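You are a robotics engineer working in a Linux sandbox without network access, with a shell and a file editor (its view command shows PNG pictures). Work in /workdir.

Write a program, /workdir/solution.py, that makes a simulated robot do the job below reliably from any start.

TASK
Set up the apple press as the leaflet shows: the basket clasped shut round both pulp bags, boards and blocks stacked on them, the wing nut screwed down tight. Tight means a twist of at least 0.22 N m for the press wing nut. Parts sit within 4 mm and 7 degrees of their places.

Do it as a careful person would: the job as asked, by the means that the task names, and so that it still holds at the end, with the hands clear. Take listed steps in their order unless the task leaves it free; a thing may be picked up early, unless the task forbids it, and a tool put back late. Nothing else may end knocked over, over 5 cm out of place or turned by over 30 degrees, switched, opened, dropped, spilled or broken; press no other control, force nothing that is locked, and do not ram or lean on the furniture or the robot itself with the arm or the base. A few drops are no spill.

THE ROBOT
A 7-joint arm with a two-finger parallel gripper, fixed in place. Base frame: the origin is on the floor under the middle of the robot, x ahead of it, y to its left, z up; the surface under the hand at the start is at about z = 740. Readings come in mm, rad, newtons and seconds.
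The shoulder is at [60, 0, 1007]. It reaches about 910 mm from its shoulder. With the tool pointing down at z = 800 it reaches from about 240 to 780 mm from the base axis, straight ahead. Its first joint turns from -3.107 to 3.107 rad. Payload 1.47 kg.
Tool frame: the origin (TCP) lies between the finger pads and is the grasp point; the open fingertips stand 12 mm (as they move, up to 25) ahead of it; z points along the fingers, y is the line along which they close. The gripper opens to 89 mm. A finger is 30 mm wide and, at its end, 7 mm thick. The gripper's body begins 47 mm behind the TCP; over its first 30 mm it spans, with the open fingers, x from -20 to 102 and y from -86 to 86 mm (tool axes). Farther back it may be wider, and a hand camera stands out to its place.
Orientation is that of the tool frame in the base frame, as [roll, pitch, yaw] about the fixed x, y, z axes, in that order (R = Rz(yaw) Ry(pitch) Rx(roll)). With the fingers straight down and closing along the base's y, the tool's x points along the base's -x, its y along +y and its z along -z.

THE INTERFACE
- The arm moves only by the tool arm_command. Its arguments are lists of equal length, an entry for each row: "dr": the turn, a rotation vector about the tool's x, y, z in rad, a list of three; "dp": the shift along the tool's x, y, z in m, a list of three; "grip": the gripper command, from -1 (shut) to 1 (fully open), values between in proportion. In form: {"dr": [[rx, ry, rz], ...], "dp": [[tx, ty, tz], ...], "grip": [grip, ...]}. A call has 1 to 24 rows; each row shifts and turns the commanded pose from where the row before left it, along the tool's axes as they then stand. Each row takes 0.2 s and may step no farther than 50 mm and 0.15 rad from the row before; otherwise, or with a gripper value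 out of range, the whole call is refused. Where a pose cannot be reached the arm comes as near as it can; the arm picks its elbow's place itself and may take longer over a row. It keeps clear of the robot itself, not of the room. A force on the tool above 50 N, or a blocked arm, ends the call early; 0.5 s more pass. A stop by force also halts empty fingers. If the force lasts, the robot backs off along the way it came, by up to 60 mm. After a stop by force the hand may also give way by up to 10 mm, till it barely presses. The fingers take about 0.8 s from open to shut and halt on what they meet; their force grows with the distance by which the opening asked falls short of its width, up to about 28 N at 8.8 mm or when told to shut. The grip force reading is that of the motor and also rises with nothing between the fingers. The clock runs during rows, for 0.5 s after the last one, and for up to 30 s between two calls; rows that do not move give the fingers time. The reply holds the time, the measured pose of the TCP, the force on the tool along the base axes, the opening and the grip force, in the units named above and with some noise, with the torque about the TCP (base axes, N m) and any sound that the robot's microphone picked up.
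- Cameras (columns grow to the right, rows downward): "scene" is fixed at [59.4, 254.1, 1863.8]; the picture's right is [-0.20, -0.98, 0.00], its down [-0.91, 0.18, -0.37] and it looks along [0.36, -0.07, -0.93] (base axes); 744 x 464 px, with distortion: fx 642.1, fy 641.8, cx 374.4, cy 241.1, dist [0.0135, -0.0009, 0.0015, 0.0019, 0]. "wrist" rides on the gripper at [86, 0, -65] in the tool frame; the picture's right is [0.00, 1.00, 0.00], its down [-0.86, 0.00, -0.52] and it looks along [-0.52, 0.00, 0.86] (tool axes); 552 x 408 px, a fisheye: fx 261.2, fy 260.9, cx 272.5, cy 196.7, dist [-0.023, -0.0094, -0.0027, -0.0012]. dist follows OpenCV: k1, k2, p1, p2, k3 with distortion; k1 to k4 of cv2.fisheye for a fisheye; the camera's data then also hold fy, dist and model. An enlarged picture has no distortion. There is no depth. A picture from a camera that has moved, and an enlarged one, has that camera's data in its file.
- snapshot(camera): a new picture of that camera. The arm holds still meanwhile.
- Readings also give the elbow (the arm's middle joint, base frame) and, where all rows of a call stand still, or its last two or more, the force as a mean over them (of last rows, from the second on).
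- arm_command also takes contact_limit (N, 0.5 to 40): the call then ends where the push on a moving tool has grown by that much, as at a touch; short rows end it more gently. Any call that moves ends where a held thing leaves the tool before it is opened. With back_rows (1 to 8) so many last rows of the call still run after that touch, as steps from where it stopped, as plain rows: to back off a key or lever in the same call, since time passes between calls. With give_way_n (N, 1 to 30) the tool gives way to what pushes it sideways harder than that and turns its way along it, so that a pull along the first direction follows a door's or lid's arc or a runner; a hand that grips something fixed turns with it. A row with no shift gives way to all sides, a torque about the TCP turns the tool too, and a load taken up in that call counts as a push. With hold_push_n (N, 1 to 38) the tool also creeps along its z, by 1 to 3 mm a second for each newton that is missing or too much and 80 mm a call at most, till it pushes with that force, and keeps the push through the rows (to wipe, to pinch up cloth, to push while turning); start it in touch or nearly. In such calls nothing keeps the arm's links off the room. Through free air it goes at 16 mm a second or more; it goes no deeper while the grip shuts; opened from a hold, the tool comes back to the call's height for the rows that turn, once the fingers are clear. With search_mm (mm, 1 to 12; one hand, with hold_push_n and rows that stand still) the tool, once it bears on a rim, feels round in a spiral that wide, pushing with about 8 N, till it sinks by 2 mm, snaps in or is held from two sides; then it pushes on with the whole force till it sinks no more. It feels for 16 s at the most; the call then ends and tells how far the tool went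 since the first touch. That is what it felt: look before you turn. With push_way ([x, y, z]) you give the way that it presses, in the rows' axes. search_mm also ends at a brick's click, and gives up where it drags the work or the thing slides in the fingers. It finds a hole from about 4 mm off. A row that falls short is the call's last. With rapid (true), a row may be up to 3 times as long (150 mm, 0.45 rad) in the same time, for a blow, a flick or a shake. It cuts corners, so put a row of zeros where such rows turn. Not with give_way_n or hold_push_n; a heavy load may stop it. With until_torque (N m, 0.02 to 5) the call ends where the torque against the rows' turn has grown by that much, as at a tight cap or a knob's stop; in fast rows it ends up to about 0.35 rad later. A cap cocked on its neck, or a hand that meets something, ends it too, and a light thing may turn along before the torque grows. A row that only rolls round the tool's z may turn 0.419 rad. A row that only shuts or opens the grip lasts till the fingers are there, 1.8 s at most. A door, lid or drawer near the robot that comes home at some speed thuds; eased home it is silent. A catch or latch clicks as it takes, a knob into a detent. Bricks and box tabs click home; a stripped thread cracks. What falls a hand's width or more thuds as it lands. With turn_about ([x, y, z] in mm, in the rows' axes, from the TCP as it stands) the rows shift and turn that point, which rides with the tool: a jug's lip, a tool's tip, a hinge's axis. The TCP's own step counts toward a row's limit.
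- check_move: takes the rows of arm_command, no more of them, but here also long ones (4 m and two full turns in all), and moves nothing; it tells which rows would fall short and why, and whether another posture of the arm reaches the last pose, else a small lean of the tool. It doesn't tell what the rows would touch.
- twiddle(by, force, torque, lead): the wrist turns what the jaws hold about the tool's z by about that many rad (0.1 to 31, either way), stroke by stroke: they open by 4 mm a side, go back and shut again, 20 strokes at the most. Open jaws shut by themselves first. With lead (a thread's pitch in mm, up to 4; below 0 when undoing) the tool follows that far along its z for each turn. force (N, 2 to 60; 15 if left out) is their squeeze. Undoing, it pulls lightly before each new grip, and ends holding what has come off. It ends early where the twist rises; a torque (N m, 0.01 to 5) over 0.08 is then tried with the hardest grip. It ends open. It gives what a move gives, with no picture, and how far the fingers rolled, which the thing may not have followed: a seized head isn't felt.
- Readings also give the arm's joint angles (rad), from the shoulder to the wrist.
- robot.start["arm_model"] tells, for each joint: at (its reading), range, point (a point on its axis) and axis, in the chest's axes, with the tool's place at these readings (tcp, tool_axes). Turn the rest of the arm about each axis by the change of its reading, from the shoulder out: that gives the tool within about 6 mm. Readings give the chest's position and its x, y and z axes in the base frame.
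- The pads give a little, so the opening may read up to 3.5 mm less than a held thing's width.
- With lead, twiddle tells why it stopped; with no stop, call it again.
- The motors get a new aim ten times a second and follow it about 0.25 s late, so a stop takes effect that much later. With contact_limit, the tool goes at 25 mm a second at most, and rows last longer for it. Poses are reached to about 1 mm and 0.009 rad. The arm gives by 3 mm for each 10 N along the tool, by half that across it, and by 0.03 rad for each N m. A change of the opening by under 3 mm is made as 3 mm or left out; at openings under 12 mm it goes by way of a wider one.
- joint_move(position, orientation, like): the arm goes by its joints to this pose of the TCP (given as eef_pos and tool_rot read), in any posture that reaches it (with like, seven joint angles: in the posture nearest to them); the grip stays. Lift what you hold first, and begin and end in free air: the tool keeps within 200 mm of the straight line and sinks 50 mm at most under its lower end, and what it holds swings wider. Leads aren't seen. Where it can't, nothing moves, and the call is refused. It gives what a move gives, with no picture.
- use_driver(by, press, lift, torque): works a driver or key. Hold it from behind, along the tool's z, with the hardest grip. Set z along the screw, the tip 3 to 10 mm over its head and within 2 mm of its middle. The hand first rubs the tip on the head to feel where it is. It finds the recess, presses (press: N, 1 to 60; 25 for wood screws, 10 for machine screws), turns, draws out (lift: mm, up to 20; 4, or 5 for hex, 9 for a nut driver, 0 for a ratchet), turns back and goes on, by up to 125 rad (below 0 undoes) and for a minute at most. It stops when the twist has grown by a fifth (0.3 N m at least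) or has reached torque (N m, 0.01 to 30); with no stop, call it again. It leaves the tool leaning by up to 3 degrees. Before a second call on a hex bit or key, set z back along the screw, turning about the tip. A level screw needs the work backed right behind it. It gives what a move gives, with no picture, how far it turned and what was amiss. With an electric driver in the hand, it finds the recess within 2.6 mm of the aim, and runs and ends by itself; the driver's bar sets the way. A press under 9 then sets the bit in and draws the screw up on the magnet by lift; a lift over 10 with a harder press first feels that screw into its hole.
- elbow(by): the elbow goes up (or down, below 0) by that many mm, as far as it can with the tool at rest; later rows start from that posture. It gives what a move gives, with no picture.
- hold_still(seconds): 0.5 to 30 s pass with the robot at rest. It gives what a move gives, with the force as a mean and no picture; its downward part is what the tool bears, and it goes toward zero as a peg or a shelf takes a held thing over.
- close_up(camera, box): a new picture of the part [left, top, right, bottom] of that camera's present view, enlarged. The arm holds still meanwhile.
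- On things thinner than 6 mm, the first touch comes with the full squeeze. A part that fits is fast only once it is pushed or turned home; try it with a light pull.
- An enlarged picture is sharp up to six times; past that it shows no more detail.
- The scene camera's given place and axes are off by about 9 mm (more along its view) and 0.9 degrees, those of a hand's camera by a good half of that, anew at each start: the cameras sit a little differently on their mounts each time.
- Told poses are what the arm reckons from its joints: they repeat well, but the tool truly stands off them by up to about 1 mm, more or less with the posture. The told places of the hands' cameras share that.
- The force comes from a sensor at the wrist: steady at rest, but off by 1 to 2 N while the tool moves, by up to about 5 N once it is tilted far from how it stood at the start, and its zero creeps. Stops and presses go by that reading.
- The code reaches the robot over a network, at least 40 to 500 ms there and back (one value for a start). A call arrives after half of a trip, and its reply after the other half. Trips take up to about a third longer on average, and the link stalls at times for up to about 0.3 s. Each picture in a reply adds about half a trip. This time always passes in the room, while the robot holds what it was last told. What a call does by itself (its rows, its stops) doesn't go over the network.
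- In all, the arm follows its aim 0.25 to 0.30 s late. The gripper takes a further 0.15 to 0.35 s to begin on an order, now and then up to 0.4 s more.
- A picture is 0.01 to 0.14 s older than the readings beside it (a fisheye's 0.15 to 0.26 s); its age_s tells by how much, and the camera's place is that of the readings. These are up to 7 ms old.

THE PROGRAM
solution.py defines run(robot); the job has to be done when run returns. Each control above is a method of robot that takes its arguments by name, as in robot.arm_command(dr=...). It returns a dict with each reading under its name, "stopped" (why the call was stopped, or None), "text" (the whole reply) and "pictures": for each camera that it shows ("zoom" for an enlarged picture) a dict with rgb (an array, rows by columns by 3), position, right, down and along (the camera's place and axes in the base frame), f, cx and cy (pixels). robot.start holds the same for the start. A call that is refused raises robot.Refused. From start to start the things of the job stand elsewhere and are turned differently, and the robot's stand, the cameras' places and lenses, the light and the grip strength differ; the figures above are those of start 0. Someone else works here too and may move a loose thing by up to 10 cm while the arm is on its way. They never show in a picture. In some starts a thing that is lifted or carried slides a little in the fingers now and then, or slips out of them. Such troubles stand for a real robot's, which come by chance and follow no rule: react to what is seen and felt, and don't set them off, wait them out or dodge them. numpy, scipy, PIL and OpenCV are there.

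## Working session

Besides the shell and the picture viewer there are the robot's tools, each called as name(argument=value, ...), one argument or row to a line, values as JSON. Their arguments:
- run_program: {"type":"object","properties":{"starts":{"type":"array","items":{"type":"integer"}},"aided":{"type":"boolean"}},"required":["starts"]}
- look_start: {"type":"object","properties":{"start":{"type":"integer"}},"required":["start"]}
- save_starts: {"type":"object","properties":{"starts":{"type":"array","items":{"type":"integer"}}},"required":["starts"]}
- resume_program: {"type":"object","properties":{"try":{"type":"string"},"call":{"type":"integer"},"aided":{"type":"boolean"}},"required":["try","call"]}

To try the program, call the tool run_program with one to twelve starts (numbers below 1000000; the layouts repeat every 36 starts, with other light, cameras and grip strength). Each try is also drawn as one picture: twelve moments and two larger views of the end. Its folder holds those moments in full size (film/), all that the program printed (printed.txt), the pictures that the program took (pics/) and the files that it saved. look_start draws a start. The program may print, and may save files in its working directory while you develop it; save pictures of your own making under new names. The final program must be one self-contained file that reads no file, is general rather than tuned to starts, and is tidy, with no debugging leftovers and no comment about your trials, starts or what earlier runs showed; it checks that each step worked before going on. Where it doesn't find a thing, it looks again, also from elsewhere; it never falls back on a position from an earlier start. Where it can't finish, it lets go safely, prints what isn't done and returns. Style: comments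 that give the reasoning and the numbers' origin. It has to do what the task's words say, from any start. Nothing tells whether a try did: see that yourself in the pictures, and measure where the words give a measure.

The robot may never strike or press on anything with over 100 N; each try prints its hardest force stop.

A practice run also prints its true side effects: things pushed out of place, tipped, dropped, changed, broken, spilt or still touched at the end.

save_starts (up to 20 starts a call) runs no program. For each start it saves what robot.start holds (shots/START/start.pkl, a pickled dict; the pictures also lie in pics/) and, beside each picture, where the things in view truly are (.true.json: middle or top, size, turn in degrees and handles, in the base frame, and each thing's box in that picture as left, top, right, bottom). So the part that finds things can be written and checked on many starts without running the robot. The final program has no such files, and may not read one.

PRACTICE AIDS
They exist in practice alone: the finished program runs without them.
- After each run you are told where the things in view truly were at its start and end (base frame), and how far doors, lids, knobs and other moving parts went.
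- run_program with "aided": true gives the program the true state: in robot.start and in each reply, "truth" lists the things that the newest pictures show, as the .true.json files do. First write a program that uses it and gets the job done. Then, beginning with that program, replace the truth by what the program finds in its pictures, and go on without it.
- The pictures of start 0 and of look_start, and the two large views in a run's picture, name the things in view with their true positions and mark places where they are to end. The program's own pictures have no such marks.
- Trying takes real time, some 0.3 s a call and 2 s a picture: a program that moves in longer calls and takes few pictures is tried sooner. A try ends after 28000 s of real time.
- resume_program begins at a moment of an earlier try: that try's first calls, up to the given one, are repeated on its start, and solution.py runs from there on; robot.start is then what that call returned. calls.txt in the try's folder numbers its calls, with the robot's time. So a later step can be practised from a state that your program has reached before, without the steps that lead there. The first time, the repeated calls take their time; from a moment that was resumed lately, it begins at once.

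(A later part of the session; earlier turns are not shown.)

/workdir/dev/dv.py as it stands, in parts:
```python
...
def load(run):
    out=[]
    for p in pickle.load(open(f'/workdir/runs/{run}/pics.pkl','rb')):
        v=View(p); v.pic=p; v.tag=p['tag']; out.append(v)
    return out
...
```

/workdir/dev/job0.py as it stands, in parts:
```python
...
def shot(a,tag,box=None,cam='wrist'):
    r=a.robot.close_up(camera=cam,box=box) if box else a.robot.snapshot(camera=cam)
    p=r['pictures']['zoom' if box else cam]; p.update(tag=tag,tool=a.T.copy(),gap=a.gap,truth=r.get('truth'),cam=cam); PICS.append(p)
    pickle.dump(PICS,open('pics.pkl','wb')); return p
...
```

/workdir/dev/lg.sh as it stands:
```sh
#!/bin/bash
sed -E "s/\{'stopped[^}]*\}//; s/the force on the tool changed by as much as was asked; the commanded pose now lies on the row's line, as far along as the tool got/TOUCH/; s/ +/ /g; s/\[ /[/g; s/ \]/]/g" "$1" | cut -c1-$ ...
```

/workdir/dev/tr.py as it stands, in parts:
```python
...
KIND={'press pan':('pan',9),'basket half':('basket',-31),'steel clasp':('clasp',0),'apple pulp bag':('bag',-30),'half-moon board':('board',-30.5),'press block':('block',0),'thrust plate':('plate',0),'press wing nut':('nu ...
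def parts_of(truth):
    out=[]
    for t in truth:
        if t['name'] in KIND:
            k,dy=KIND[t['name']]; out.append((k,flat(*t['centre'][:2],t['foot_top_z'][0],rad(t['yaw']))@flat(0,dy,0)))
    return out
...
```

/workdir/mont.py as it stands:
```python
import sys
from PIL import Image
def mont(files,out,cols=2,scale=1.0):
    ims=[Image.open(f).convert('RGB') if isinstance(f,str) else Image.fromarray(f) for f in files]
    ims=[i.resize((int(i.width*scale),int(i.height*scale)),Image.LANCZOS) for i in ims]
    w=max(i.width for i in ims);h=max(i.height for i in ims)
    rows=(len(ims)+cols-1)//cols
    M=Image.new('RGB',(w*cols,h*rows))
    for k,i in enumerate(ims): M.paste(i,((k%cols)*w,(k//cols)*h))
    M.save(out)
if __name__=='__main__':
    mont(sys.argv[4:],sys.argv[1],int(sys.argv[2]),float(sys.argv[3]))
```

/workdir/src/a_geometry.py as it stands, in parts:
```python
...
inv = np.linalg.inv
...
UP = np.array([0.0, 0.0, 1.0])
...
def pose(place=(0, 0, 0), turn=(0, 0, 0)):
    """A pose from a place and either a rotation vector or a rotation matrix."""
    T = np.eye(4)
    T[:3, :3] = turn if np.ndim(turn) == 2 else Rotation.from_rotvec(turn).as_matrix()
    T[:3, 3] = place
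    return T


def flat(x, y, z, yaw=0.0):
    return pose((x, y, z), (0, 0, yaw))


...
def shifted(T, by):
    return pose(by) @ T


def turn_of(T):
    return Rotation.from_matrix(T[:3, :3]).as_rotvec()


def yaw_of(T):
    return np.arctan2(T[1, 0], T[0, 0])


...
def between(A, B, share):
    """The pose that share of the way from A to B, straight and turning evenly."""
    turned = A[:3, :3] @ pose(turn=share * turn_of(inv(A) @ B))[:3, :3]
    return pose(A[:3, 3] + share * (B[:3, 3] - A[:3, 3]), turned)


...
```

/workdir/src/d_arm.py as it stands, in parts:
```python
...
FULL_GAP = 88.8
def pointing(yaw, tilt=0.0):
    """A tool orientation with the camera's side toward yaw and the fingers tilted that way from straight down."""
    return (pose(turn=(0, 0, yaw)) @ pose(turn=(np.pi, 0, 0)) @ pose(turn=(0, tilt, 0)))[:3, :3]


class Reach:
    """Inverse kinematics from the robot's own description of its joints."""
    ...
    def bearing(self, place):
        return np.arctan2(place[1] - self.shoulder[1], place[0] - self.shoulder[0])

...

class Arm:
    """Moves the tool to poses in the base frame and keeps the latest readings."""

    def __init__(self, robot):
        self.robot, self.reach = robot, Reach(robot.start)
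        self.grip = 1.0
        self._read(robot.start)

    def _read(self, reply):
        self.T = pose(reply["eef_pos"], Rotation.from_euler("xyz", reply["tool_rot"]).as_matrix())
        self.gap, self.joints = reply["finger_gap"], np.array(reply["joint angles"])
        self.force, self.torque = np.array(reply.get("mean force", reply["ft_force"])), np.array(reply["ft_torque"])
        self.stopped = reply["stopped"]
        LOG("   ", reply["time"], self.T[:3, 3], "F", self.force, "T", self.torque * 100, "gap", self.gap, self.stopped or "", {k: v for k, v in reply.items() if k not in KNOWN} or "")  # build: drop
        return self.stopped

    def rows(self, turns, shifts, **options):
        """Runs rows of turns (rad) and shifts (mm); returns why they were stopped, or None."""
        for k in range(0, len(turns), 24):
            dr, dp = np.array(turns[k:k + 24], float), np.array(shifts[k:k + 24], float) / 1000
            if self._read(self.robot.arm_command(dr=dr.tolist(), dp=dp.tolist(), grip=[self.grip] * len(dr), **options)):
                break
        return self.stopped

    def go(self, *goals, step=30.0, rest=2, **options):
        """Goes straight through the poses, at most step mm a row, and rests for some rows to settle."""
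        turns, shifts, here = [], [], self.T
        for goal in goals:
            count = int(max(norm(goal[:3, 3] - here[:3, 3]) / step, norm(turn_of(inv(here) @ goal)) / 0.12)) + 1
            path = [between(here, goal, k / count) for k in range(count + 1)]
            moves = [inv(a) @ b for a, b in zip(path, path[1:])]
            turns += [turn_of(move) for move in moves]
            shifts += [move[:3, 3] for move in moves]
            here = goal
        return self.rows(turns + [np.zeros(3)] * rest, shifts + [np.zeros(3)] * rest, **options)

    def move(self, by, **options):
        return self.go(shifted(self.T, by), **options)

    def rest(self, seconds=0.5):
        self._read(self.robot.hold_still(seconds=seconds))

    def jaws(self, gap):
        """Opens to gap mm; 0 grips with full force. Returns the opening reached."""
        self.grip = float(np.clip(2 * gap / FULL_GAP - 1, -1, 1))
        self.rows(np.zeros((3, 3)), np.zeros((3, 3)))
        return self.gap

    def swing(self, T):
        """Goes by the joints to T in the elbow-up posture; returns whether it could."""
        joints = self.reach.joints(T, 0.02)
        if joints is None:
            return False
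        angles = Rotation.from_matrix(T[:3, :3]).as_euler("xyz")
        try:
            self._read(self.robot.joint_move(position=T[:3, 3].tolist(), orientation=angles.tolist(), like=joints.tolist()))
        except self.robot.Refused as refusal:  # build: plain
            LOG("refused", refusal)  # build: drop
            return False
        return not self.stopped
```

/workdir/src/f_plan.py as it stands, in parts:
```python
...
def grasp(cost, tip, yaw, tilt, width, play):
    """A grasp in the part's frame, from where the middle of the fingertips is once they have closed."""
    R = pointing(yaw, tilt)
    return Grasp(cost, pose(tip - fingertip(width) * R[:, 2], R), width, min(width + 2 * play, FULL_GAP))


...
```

View /workdir/tmp/a.png

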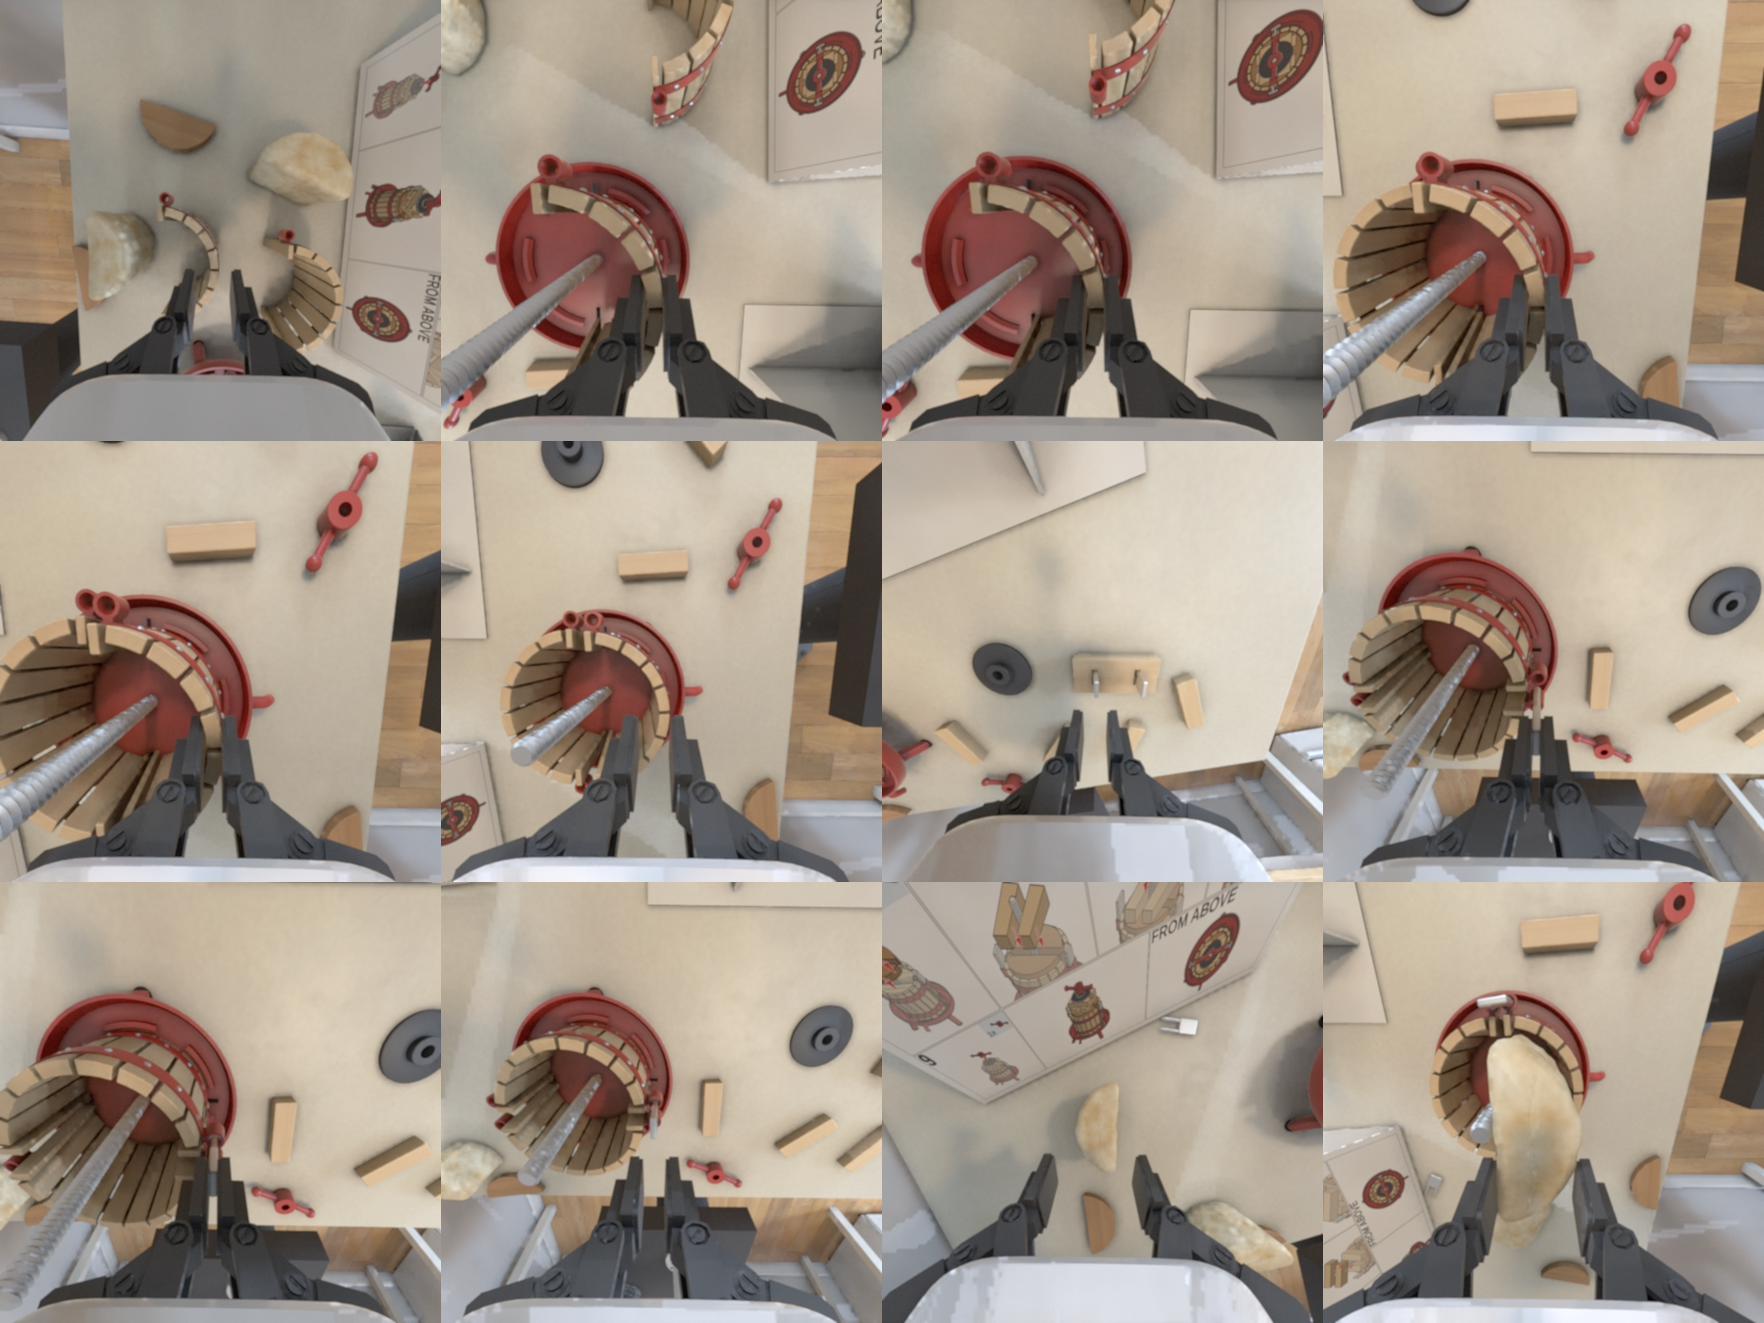

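```bash
cd /workdir/dev; cat > t3.py <<'E'
from tr import *
P=pickle.load(open(f'../runs/{sys.argv[1]}/pics.pkl','rb'))
for p in P:
    k,what=p['tag'].split()[:2]
    if what in('hover','down'):
        c=[(norm(np.array(t['centre'])-p['tool'][:3,3]),t) for t in p['truth'] if KIND.get(t['name'],[0])[0]==k]
        if c:
            d,t=min(c,key=lambda x:x[0]); print(p['tag'],p['gap'],np.array(t['centre'])-p['tool'][:3,3],t['yaw'],t['tilt'],t['foot_top_z'],np.degrees(turn_of(p['tool']@inv(pose(turn=pointing(yaw_of(p['tool'])))))))
E
python t3.py 009_start0;  ./lg.sh ../runs/009_start0/log.txt | sed -n '166,400p' | grep -E "==|left|TOUCH|lower|goal|grip" -A1 | grep -v "^--" | sed -E 's/T \[[^]]*\] //' | tail -32 | cut -c1-200
```

```text
basket hover 10.4 [-26.3   8.4 -49.6] -88.0 1 [804.0, 899.0] [22.2 -0.  -0. ]
basket down 10.4 [-26.1   9.7 -49.7] -88.0 3 [784.0, 886.0] [22.   0.3  0. ]
basket hover 10.1 [ 26.5  -8.1 -51.2] 91.0 3 [799.0, 901.0] [-22.1  -0.2   0.1]
basket down 10.1 [ 25.9  -9.2 -51.8] 91.0 4 [781.0, 886.0] [-22.4   0.1  -0. ]
clasp hover 4.8 [ -1.3   0.9 -42.5] -90.0 0 [873.0, 923.0] [ 0.1 -0.1  0. ]
clasp down 4.8 [ -1.1   1.1 -42.3] -90.0 0 [847.0, 897.0] [ 0.  -0.2  0. ]
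clasp hover 0.0 [  -1.4 -143.3  -67.3] -90.0 2 [847.0, 897.0] [-0.  -0.2 -0. ]
clasp down 0.0 [  -0.7 -142.3  -29. ] -90.0 2 [847.0, 897.0] [-0.1 -0.1 -0. ]
bag hover 0.0 [ -23.7  224.5 -215.7] -22.0 90 [740.0, 784.0] [-21.8   0.1  -0. ]
bag down 0.0 [ -24.1  223.9 -143.4] -22.0 90 [740.0, 784.0] [-22.4  -0.2   0. ]
bag hover 43.1 [ -0.9 -26.6 -53.2] 90.0 0 [881.0, 970.0] [-8.   0.2 -0. ]
bag down 43.1 [ -1.4 -26.5 -53.9] 90.0 0 [805.0, 893.0] [-8.1 -0.2  0. ]
board hover 44.5 [  0.2  29.4 -21.6] -89.0 1 [888.0, 903.0] [ 7.9 -0.  -0. ]
board down 44.5 [  0.6  29.8 -21.3] -89.0 1 [874.0, 888.0] [8.3 0.  0. ]
board hover 0.0 [  58.5  -29.5 -128.3] -90.0 0 [782.0, 796.0] [-8.   0.3 -0. ]
board down 0.0 [  59.5  -30.9 -113.9] -90.0 0 [782.0, 796.0] [-8.  -0.2  0. ]
block hover 23.9 [-26.8   1.4 -26.6] 180.0 1 [896.0, 917.0] [ 0.1  0.1 -0. ]
block down 23.9 [-27.    0.9 -26.8] -180.0 1 [880.0, 901.0] [ 0.  -0.4  0. ]
block hover 23.9 [ 24.9   0.8 -27.2] 0.0 0 [896.0, 917.0] [-0.1 -0.3 -0. ]
block down 23.9 [ 25.1   0.6 -27.2] 0.0 0 [881.0, 901.0] [ 0.   0.2 -0. ]
block hover 23.9 [ -0.5 -24.1 -27.2] -90.0 0 [916.0, 936.0] [-0.  0.  0.]
block down 23.9 [ -0.3 -24.3 -27. ] -90.0 0 [901.0, 921.0] [-0.  0.  0.]
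block hover 23.9 [ -0.5 -26.5 -27.4] -90.0 1 [915.0, 936.0] [0.2 0.1 0. ]
block down 23.9 [ -0.6 -26.7 -27.3] -90.0 1 [899.0, 920.0] [0.2 0.1 0. ]
plate hover 0.0 [  47.1 -245.1 -246.9] 75.0 0 [740.0, 756.0] [-0.2  0.  -0. ]
plate down 0.0 [  47.3 -245.1 -230. ] 75.0 0 [740.0, 756.0] [ 0.3 -0.  -0. ]
nut hover 30.4 [  0.4   4.3 -21.2] -90.0 0 [960.0, 985.0] [ 7.9 -0.1 -0. ]
nut down 30.4 [ -0.2   4.7 -21.9] -90.0 0 [950.0, 974.0] [ 7.9 -0.1 -0. ]
 442.1 [481.8 182.4 918.] F [-0. -0.1 -0.1] gap 23.9 
[('press block', [524.0, 137.0, 838.0], -178.0, 90), ('press block', [512.0, 183.0, 838.0], 0.0, 87), ('press block', [385.0, -251.0, 750.0], -30.0, 0), ('press block', [442.0, -348.0, 750.0], -171.0,
== block2 0.4225000000000001 drop 0 [-26. 0. 37.] 24
 454.2 [481.6 182.6 1061.8] F [-0.4 -0.2 -0.1] gap 38.0 
grip
 469.0 [362.1 -237.9 776.9] F [-0.3 0.2 0.2] gap 23.9 
lower to [529. 188. 941.]
 485.5 [528.2 188.3 937.9] F [0.1 -0.1 -0.1] gap 23.9 
[('press block', [524.0, 137.0, 838.0], -178.0, 90), ('press block', [512.0, 183.0, 838.0], 1.0, 87), ('press block', [541.0, 164.0, 887.0], -75.0, 49), ('press block', [442.0, -348.0, 750.0], -171.0,
== block2 0.4225000000000001 drop 0 [-26. 0. 37.] 24
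 497.3 [529.3 187.6 1062.7] F [-0.4 -0.2 0.2] gap 38.0 
grip
 512.3 [468.2 -344.3 777.4] F [-0.2 -0.4 0.6] gap 23.9 
lower to [487. 188. 941.]
 527.5 [486.6 187.7 937.2] F [0. -0.1 -0.2] gap 23.9 
[('press block', [524.0, 137.0, 838.0], -178.0, 90), ('press block', [512.0, 183.0, 838.0], 1.0, 87), ('press block', [541.0, 164.0, 887.0], -75.0, 49), ('press block', [487.0, 166.0, 880.0], -91.0, 0
== plate 0.0 drop 0 [0. 0. 31.4] 27.6
 539.2 [486.9 188.2 1061.7] F [-0.2 -0.2 0.] gap 42.0 
grip
 556.9 [552.4 -117.9 770.7] F [-0.2 -0.4 0.2] gap 26.4 
 565.1 [556.2 -79.8 1058.7] F [0.1 0.9 0.4] gap 0.0 the held thing left the tool; the commanded pose is now the measured one {'heard': 'thud'}
 571.0 [508.3 160.6 1054.8] F [-0.2 -0.1 0.] gap 0.0 
lower to [508. 162. 955.4]
 577.6 [507.7 162.1 978.] F [-0.6 -0.6 0.8] gap 0.0 stopped in row 2: TOUCH 
 579.3 [507.7 162.1 978.] F [-0. -0.5 0.3] gap 0.0 
[('thrust plate', [555.0, -83.0, 748.0], 75.0, 0)] goal [508. 162. 932.] -89.99999999999999
== nut 0.15596411893079476 drop 0 [3.4 -0. 31.5] 31
 589.1 [508. 162. 1056.7] F [-0.3 -0.4 0.1] gap 44.8 
grip
 604.2 [335.9 -9.4 771.5] F [0. -0.1 0.4] gap 30.4 
lower to [508. 158.6 986.5]
 621.6 [508.1 157.3 983.9] F [2. -0.6 -1.2] gap 30.4 
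```

```bash
cd /workdir/dev
cat > ../solution.py <<'E'
import sys; sys.path.insert(0,'/workdir/dev')
from tr import *
def err(a,T): return np.r_[a.T[:3,3]-T[:3,3],1000*turn_of(a.T@inv(T))]
def run(robot):
    a=Arm(robot); out=open('out.txt','w')
    def P(*x): print(*x,file=out,flush=True)
    for k,(p,y,t) in enumerate((((480,100,1020),1.4,.4),((560,-40,900),-1.2,0))):
        T=pose(p,pointing(y,t)); a.swing(shifted(T,100*UP)); P('swing',err(a,shifted(T,100*UP)))
        for i in range(2): a.rest(); P('rest',err(a,shifted(T,100*UP)))
        a.go(T); P('go',err(a,T))
        for i in range(2): a.rest(); P('rest',err(a,T))
        for i in range(4): a.go(T); P('again',err(a,T))
        for i in range(4): T=shifted(T,-3*UP); a.go(T,step=2); P('3 down',err(a,T))
        for i in range(3): T=shifted(T,-15*UP); a.go(T,step=2); P('15 down',err(a,T))
        for d in (.5,.5,.5,-.5,-.5,-.5): T0=a.T; a.move((d,0,0)); P('nudge',d,err(a,T0))
        a.move(150*UP)
    a.jaws(0); T=pose((560,-40,780),pointing(-1.2)); T[:3,3]=(330,130,790); a.swing(shifted(T,150*UP)); a.go(T)
    for step,lim in ((1,3),(1,6),(2,3),(2,6),(4,6)):
        a.go(shifted(T,-15*UP)); a.go(shifted(T,-32*UP),step=step,contact_limit=lim); P('touch',step,lim,a.T[:3,3],a.force); a.rest(); P('   ',a.T[:3,3],a.force)
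    a.go(shifted(T,-22*UP)); a.rows(np.zeros((10,3)),np.zeros((10,3)),hold_push_n=5); P('push',a.T[:3,3],a.force); a.rest(); P('   ',a.T[:3,3],a.force)
    a.move(50*UP)
E
```

```text
(no output)
```

run_program(
  starts=[0],
  aided=true,
)

```text
start 0: the program ran to its end; ended at 142 s after 70 calls; force stops 0; side effects: none; picture: runs/010_start0/film.png
truly, at the start (base frame, mm): press pan middle [499.0, 162.0, 847.0], turned -90.0 degrees; basket half middle [454.0, 396.0, 787.0], turned -87.0 degrees; steel clasp middle [521.0, -236.0, 769.0], turned -106.0 degrees; apple pulp bag middle [574.0, 514.0, 784.0], turned -21.0 degrees; half-moon board middle [298.0, 348.0, 747.0], turned -82.0 degrees; basket half middle [588.0, 367.0, 787.0], turned -86.0 degrees; steel clasp middle [507.0, -284.0, 769.0], turned -106.0 degrees; apple pulp bag middle [367.0, 399.0, 784.0], turned -90.0 degrees; half-moon board middle [415.0, 565.0, 747.0], turned 166.0 degrees; press block middle [409.0, -142.0, 750.0], turned 133.0 degrees; press block middle [455.0, 10.0, 750.0], turned 4.0 degrees; press block middle [385.0, -251.0, 750.0], turned -30.0 degrees; press block middle [442.0, -348.0, 750.0], turned -171.0 degrees; thrust plate middle [552.0, -118.0, 748.0], turned 98.0 degrees; press wing nut middle [334.0, -12.0, 752.0], turned 63.0 degrees
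truly, at the end (base frame, mm): press pan middle [499.0, 162.0, 847.0], turned -90.0 degrees; basket half middle [454.0, 396.0, 787.0], turned -87.0 degrees; steel clasp middle [521.0, -236.0, 769.0], turned -106.0 degrees; apple pulp bag middle [574.0, 514.0, 784.0], turned -21.0 degrees; half-moon board middle [298.0, 348.0, 747.0], turned -82.0 degrees; basket half middle [588.0, 367.0, 787.0], turned -86.0 degrees; steel clasp middle [507.0, -284.0, 769.0], turned -106.0 degrees; apple pulp bag middle [367.0, 399.0, 784.0], turned -90.0 degrees; half-moon board middle [415.0, 565.0, 747.0], turned 166.0 degrees; press block middle [409.0, -142.0, 750.0], turned 133.0 degrees; press block middle [455.0, 10.0, 750.0], turned 4.0 degrees; press block middle [385.0, -251.0, 750.0], turned -30.0 degrees; press block middle [442.0, -348.0, 750.0], turned -171.0 degrees; thrust plate middle [552.0, -118.0, 748.0], turned 98.0 degrees; press wing nut middle [334.0, -12.0, 752.0], turned 63.0 degrees; clasp holder middle [515.0, -258.0, 752.0], turned -106.0 degrees
```

```bash
cd /workdir/runs; cat 010_start0/out.txt | sed -E 's/ +/ /g'; tail -8 010_start0/log.txt | cut -c1-700
```

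```text
swing [ 0. -0.6 0.1 0.3 1.4 -1.4]
rest [-0.3 -0.4 0.5 -2.1 -0.2 -0.2]
rest [-0.3 -0.4 0.4 -2.1 -0.2 -0.2]
go [-0.3 0.9 -0.6 -2.1 -0.2 0.8]
rest [-0.3 0.8 -0.4 -2.1 -0.2 0.8]
rest [-0.3 0.8 -0.4 -2.1 -0.2 0.8]
again [ 0.8 -0.6 -0.4 6.7 -2.6 0.4]
again [-0.1 0.7 0.7 -2.2 -1.1 1.4]
again [-0.4 -0.3 -0.4 -2.2 -1.1 1.4]
again [ 0.6 -0.2 0.3 -0.6 8.1 -0.7]
3 down [-0.5 0.8 -0.3 -2.2 -1.1 0.4]
3 down [ 0.2 -0.6 0.6 6.7 -2.6 0.4]
3 down [ 0.1 0.6 -0.4 -2.2 -1.1 0.4]
3 down [-0.3 -0.5 -0.4 -2.2 -1.1 0.4]
15 down [ 0.1 0.4 0.1 -0.7 7.2 -8.1]
15 down [-0.5 0.1 0.3 -2.2 -1.1 0.4]
15 down [ 0.4 0. -0.4 6.7 -2.6 0.4]
nudge 0.5 [ 0.9 0.1 0.3 -0. 0. -0. ]
nudge 0.5 [-0.1 0. 0. -0. 0. -0. ]
nudge 0.5 [ 1.5 0.7 -0.1 -0. 0. -0. ]
nudge -0.5 [-1.5 -1. -0.1 -0. 0. -0. ]
nudge -0.5 [ 0. 0. 0. -0. 0. -0.]
nudge -0.5 [-0.8 0.2 0.1 -0. 0. -0. ]
swing [ 0.5 -0.6 0. -0.1 0.4 -4. ]
rest [ 0.5 -0.4 0.2 -0.1 0.4 -2. ]
rest [ 0.5 -0.4 0.2 -0.1 0.4 -2. ]
go [-0.3 0. -0.7 -0.1 0.4 -2. ]
rest [-0.3 0. -0.5 -0.1 0.4 -2. ]
rest [-0.3 0. -0.5 -0.1 0.4 -2. ]
again [-0.3 0. -0.5 0.1 -0.4 6. ]
again [-0.3 -0.1 0.9 -0.2 0.6 -3. ]
again [ 0.7 -0.1 -0.3 -0.2 0.6 -3. ]
again [-0.5 0. -0.4 -0.2 0.6 6. ]
3 down [-0.3 1.1 0.7 0.1 -0.4 -2. ]
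3 down [ 0.1 -1.1 0. 0.1 -0.4 -2. ]
3 down [ 0.5 0. -0.4 0.1 -0.4 -2. ]
3 down [-0.3 0.4 0. -0.2 0.6 7. ]
15 down [ 0.3 -0.5 0.5 0.2 -0.6 -3. ]
15 down [-0.4 0.3 0.1 0.2 -0.6 -3. ]
15 down [ 0.4 0. -0.5 0.2 -0.6 -3. ]
nudge 0.5 [ 0.9 -0.2 0.1 0. -0. 0. ]
nudge 0.5 [ 0. 0.1 0. 0. -0. 0. ]
nudge 0.5 [ 1. -0.4 -0.2 0. -0. 0. ]
nudge -0.5 [-0.9 0.4 0.1 0. -0. 0. ]
nudge -0.5 [ 0.1 -0.1 0. 0. -0. 0. ]
nudge -0.5 [-1.1 0.3 0. 0. -0. 0. ]
touch 1 3 [330.2 130.8 764. ] [ 0.1 -0.1 -0.1]
 [330.1 130.7 764. ] [ 0.1 -0. -0.2]
touch 1 6 [330.3 129.9 764. ] [-0.1 0.1 0.3]
 [330.2 129.9 764. ] [-0. 0.1 0.1]
touch 2 3 [330.3 130.4 763.9] [0. 0.4 0. ]
 [330.2 130.4 763.9] [-0.1 0.4 0. ]
touch 2 6 [329.9 130.2 763.8] [-0.3 0. 0.5]
 [329.9 130.2 763.9] [-0.3 0. -0. ]
touch 4 6 [330.1 130.2 763.9] [0.2 0. 0.4]
 [330. 130.2 764. ] [-0.1 0. 0.1]
push [330. 130.6 763.7] [-1.9 -0.8 4.3]
 [330. 130.6 763.7] [-2.5 -1.1 5.6]
    128.6 [329.9 130.2 763.9] F [-0.3  0.  -0. ] T [ 1. -4.  0.] gap 0.0  
    130.2 [330.1 130.2 775. ] F [-0.6  0.1  0. ] T [-3. -3. -1.] gap 0.0  
    132.3 [330.1 130.2 763.9] F [0.2 0.  0.4] T [ 4. -1. -1.] gap 0.0 stopped in row 5: the force on the tool changed by as much as was asked; the commanded pose now lies on the row's line, as far along as the tool got {'stopped in row 5': "the force on the tool changed by as much as was asked; the commanded pose now lies on the row's line, as far along as the tool got"}
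    133.8 [330.  130.2 764. ] F [-0.1  0.   0.1] T [ 1. -4.  0.] gap 0.0  
    135.4 [329.8 130.3 768.1] F [-0.5  0.   0.1] T [-1. -5.  0.] gap 0.0  
    138.4 [330.  130.6 763.7] F [-1.9 -0.8  4.3] T [-2. -3.  0.] gap 0.0  
    139.9 [330.  130.6 763.7] F [-2.5 -1.1  5.6] T [ 0. -1.  0.] gap 0.0  
    141.8 [329.4 130.  812. ] F [-0.6 -0.1 -0.1] T [-3. -1.  0.] gap 0.0  
```

```bash
cd /workdir/dev; python - <<'E'
p='../src/d_arm.py'; s=open(p).read()
a=s.index('class Arm:')
s=s[:a]+'''class Arm:
    """Moves the tool to poses in the base frame and keeps the latest readings.

    Rows count from the commanded pose, while the joints land on steps of about 1 mm and 0.009 rad.
    So the commanded pose is kept as aim; counting from the measured one would add two such errors.
    """

    def __init__(self, robot):
        self.robot, self.reach = robot, Reach(robot.start)
        self.grip = 1.0
        self._read(robot.start)
        self.aim = self.T

    def _read(self, reply):
        self.T = pose(reply["eef_pos"], Rotation.from_euler("xyz", reply["tool_rot"]).as_matrix())
        self.gap, self.joints = reply["finger_gap"], np.array(reply["joint angles"])
        self.force, self.torque = np.array(reply.get("mean force", reply["ft_force"])), np.array(reply["ft_torque"])
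        self.stopped = reply["stopped"]
        LOG("   ", reply["time"], self.T[:3, 3], "F", self.force, "T", self.torque * 100, "gap", self.gap, (self.stopped or "")[:60], {k: v for k, v in reply.items() if k not in KNOWN and not k.startswith("stopped")} or "")  # build: drop
        return self.stopped

    def _arrived(self, aim):
        """Keeps aim as the commanded pose, unless the tool was stopped or has been led elsewhere."""
        off = inv(aim) @ self.T
        astray = norm(off[:3, 3]) > 2 or norm(turn_of(off)) > 0.02
        self.aim = self.T if self.stopped or astray else aim

    def rows(self, moves, **options):
        """Runs rows, each a pose relative to the one before; returns why they were stopped, or None."""
        for k in range(0, len(moves), 24):
            some = moves[k:k + 24]
            self._read(self.robot.arm_command(dr=[turn_of(move).tolist() for move in some],
                                              dp=[(move[:3, 3] / 1000).tolist() for move in some],
                                              grip=[self.grip] * len(some), **options))
            self._arrived(functools.reduce(np.matmul, some, self.aim))
            if self.stopped:
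                break
        return self.stopped

    def go(self, *goals, step=30.0, turn=0.12, rest=1, **options):
        """Goes straight through the poses, at most step mm and turn rad a row, then rests for some rows."""
        path = [self.aim]
        for goal in goals:
            here = path[-1]
            count = int(max(norm(goal[:3, 3] - here[:3, 3]) / step, norm(turn_of(inv(here) @ goal)) / turn)) + 1
            path += [between(here, goal, (k + 1) / count) for k in range(count)]
        return self.rows([inv(a) @ b for a, b in zip(path, path[1:])] + [np.eye(4)] * rest, **options)

    def move(self, by, **options):
        return self.go(shifted(self.aim, by), **options)

    def rest(self, seconds=0.5):
        self._read(self.robot.hold_still(seconds=seconds))

    def jaws(self, gap):
        """Opens to gap mm; 0 grips with full force. Returns the opening reached."""
        self.grip = float(np.clip(2 * gap / FULL_GAP - 1, -1, 1))
        self.rows([np.eye(4)] * 3)
        return self.gap

    def swing(self, T):
        """Goes by the joints to T in the elbow-up posture; returns whether it could."""
        joints = self.reach.joints(T, 0.02)
        if joints is None:
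            return False
        angles = Rotation.from_matrix(T[:3, :3]).as_euler("xyz")
        try:
            self._read(self.robot.joint_move(position=T[:3, 3].tolist(), orientation=angles.tolist(), like=joints.tolist()))
        except self.robot.Refused as refusal:  # build: plain
            LOG("refused", refusal)  # build: drop
            return False
        self._arrived(T)
        return not self.stopped
'''
open(p,'w').write(s)
E
cat > ../solution.py <<'E'
import sys; sys.path.insert(0,'/workdir/dev')
from tr import *
from job0 import shot
def run(robot):
    a=Arm(robot); parts=parts_of(robot.start['truth']); pan=[T for k,T in parts if k=='pan'][0]; nut=[T for k,T in parts if k=='nut'][0]
    def tell():
        LOG([(t['centre'],t['yaw'],t['tilt']) for t in shot(a,'nut x',[150,60,400,310])['truth'] if t['name'] in('press wing nut','press pan')])
    g=grasp(0,(0,0,7),0,0,31,7)
    a.jaws(g.opening); a.swing(shifted(nut@g.T,250*UP)); a.go(nut@g.T); a.jaws(0); a.move(60*UP,step=15); a.move(180*UP,step=20)
    on=pan@flat(0,0,215,0)@g.T; on[:3,:3]=pointing(a.reach.bearing(on[:3,3])+2.6)
    a.go(shifted(on,25*UP),step=20); a.go(shifted(on,5*UP)); tell()
    a.move(-16*UP,step=1,contact_limit=4); tell()
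    for i in range(4):
        a.rows([pose(turn=(0,0,.15))]*9,hold_push_n=4,until_torque=.2); LOG(a.joints[6])
    tell()
    a.jaws(45); a.move(30*UP); tell(); a.rows([pose(turn=(0,0,-np.pi/8))]*8); a.move(-30*UP); a.jaws(0); a.move(3*UP,step=1,contact_limit=5); tell()
    a.jaws(45); a.move(12*UP); 
    r=robot.twiddle(by=6.28,lead=3); LOG(r['text']); a._read(r); a.aim=a.T; tell()
    a.move(40*UP)
E
```

```text
(no output)
```

run_program(
  starts=[0],
  aided=true,
)

```text
start 0: the program ran to its end; ended at 63 s after 29 calls; force stops 0; side effects: none; picture: runs/011_start0/film.png
truly, at the start (base frame, mm): press pan middle [499.0, 162.0, 847.0], turned -90.0 degrees; basket half middle [454.0, 396.0, 787.0], turned -87.0 degrees; steel clasp middle [521.0, -236.0, 769.0], turned -106.0 degrees; apple pulp bag middle [574.0, 514.0, 784.0], turned -21.0 degrees; half-moon board middle [298.0, 348.0, 747.0], turned -82.0 degrees; basket half middle [588.0, 367.0, 787.0], turned -86.0 degrees; steel clasp middle [507.0, -284.0, 769.0], turned -106.0 degrees; apple pulp bag middle [367.0, 399.0, 784.0], turned -90.0 degrees; half-moon board middle [415.0, 565.0, 747.0], turned 166.0 degrees; press block middle [409.0, -142.0, 750.0], turned 133.0 degrees; press block middle [455.0, 10.0, 750.0], turned 4.0 degrees; press block middle [385.0, -251.0, 750.0], turned -30.0 degrees; press block middle [442.0, -348.0, 750.0], turned -171.0 degrees; thrust plate middle [552.0, -118.0, 748.0], turned 98.0 degrees; press wing nut middle [334.0, -12.0, 752.0], turned 63.0 degrees
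truly, at the end (base frame, mm): press pan middle [499.0, 162.0, 847.0], turned -90.0 degrees; basket half middle [454.0, 396.0, 787.0], turned -87.0 degrees; steel clasp middle [521.0, -236.0, 769.0], turned -106.0 degrees; apple pulp bag middle [574.0, 514.0, 784.0], turned -21.0 degrees; half-moon board middle [298.0, 348.0, 747.0], turned -82.0 degrees; basket half middle [588.0, 367.0, 787.0], turned -86.0 degrees; steel clasp middle [507.0, -284.0, 769.0], turned -106.0 degrees; apple pulp bag middle [367.0, 399.0, 784.0], turned -90.0 degrees; half-moon board middle [415.0, 565.0, 747.0], turned 166.0 degrees; press block middle [409.0, -142.0, 750.0], turned 133.0 degrees; press block middle [455.0, 10.0, 750.0], turned 4.0 degrees; press block middle [385.0, -251.0, 750.0], turned -30.0 degrees; press block middle [442.0, -348.0, 750.0], turned -171.0 degrees; thrust plate middle [552.0, -118.0, 748.0], turned 98.0 degrees; press wing nut middle [508.0, 162.0, 961.0], turned -140.0 degrees; leaflet middle [771.0, -110.0, 873.0], turned 90.0 degrees
```

```bash
cd /workdir/runs; ../dev/lg.sh 011_start0/log.txt 420 | tail -n +5
```

```text
 10.6 [334.1 -11.7 771.6] F [-0.1 -0.3 0.1] T [3. 0. 0.] gap 30.4 
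 12.8 [334. -11.6 831.6] F [-0.4 -0.2 -2.2] T [4. -7. 0.] gap 30.4 
 16.1 [333.5 -12.2 1011.4] F [-0.4 0.1 -1.9] T [0. -6. -1.] gap 30.4 
 20.6 [507.9 162.3 1011.] F [-0.2 0.1 -2.1] T [-1. -1. 1.] gap 30.4 
 22.0 [507.6 162.1 991.2] F [-0.2 0. -1.9] T [1. -1. 0.] gap 30.4 
[([499.0, 162.0, 847.0], -90.0, 0), ([508.0, 163.0, 969.0], 169.0, 0)]
 25.8 [507.6 160.7 984.3] F [-0.4 -2.1 -5.3] T [4. -1. -1.] gap 30.4 stopped in row 10: the force on the tool changed by as much 
[([499.0, 162.0, 847.0], -90.0, 0), ([509.0, 163.0, 965.0], 169.0, 0)]
 29.5 [508.1 161.2 984.] F [-2.9 -3.4 2.5] T [0. 1. 3.] gap 30.4 
-1.248
 32.4 [508.6 161. 983.6] F [-0.2 -3.1 2.3] T [-2. 8. 4.] gap 30.4 
0.099
 35.3 [508.4 160.5 983.2] F [-1.5 -4.7 2.6] T [2. 7. 3.] gap 30.4 
1.449
 38.2 [508.1 160.5 983.] F [-3.7 -4.4 1.3] T [3. -2. 4.] gap 30.4 
2.794
[([499.0, 162.0, 847.0], -90.0, 0), ([508.0, 162.0, 961.0], -140.0, 0)]
 41.4 [508. 160.4 983.] F [-0.3 -0.1 -0.5] T [1. -2. 0.] gap 45.2 
 43.0 [507.6 162. 1011.] F [0. -0.4 -0.2] T [6. 0. -1.] gap 45.2 
[([499.0, 162.0, 847.0], -90.0, 0), ([508.0, 162.0, 961.0], -140.0, 0)]
 46.6 [507.6 162.4 1010.5] F [-0.2 0.2 -0.2] T [-3. -2. 1.] gap 45.2 
 48.3 [508.1 162.6 981.3] F [-0.1 0. -0.3] T [1. -2. -1.] gap 45.2 
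 50.5 [509. 161.3 981.7] F [1.2 -1. -0.1] T [-1. -7. -1.] gap 30.4 
 52.5 [509. 161.3 981.7] F [2.9 -1.3 -3.4] T [2. -14. -1.] gap 30.4 
[([499.0, 162.0, 847.0], -90.0, 0), ([508.0, 162.0, 961.0], -140.0, 0)]
 56.0 [509. 161.3 981.7] F [-0.2 -0. -0.] T [-1. -5. 0.] gap 45.2 
 57.5 [507.4 162. 996.] F [-0.4 -0.2 -0.3] T [4. -5. 0.] gap 45.2 
time: 60.3
eef_pos: [507.4, 161.9, 996.2]
tool_rot: [-3.141, 0.002, 0.693]
ft_force: [-0.2, 0.3, 0.0]
mean force: [-0.39, 0.0, 0.54]
ft_torque: [-0.01, 0.0, 0.0]
finger_gap: 0.0
grip_force: 22.1
joint angles: [0.347, 0.003, 0.0, 1.951, 0.0, 1.189, -0.346]
elbow: [109.9, 18.0, 1300.0]
chest position: [-0.1, -0.0, 1007.1]
chest axes: [[1.0, 0.0, 0.0], [0.0, 1.0, 0.0], [0.0, 0.0, 1.0]]
fingers rolled: 0.0
strokes: 0
stopped: the grip shut on nothing
 60.3 [507.4 161.9 996.2] F [-0.4 0. 0.5] T [-1. 0. 0.] gap 0.0 the grip shut on nothing {'fingers rolled': 0.0, 'strokes': 0}
[([499.0, 162.0, 847.0], -90.0, 0), ([508.0, 162.0, 961.0], -140.0, 0)]
 62.7 [507.6 161.7 1036.3] F [-0.3 0.3 -0.3] T [-3. -5. 1.] gap 44.8 
```

```bash
cd /workdir/dev
python -c "
from dv import *
ims=[]
for s in (1,3,5,8,11,13):
    V=[v for v in load(f'008_start{s}') if v.tag=='s']; ims+= [V[1].rgb[:340],V[2].rgb[:340]]
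mont(ims,'../tmp/a.png',3,1)
"
```

```text
(no output)
```

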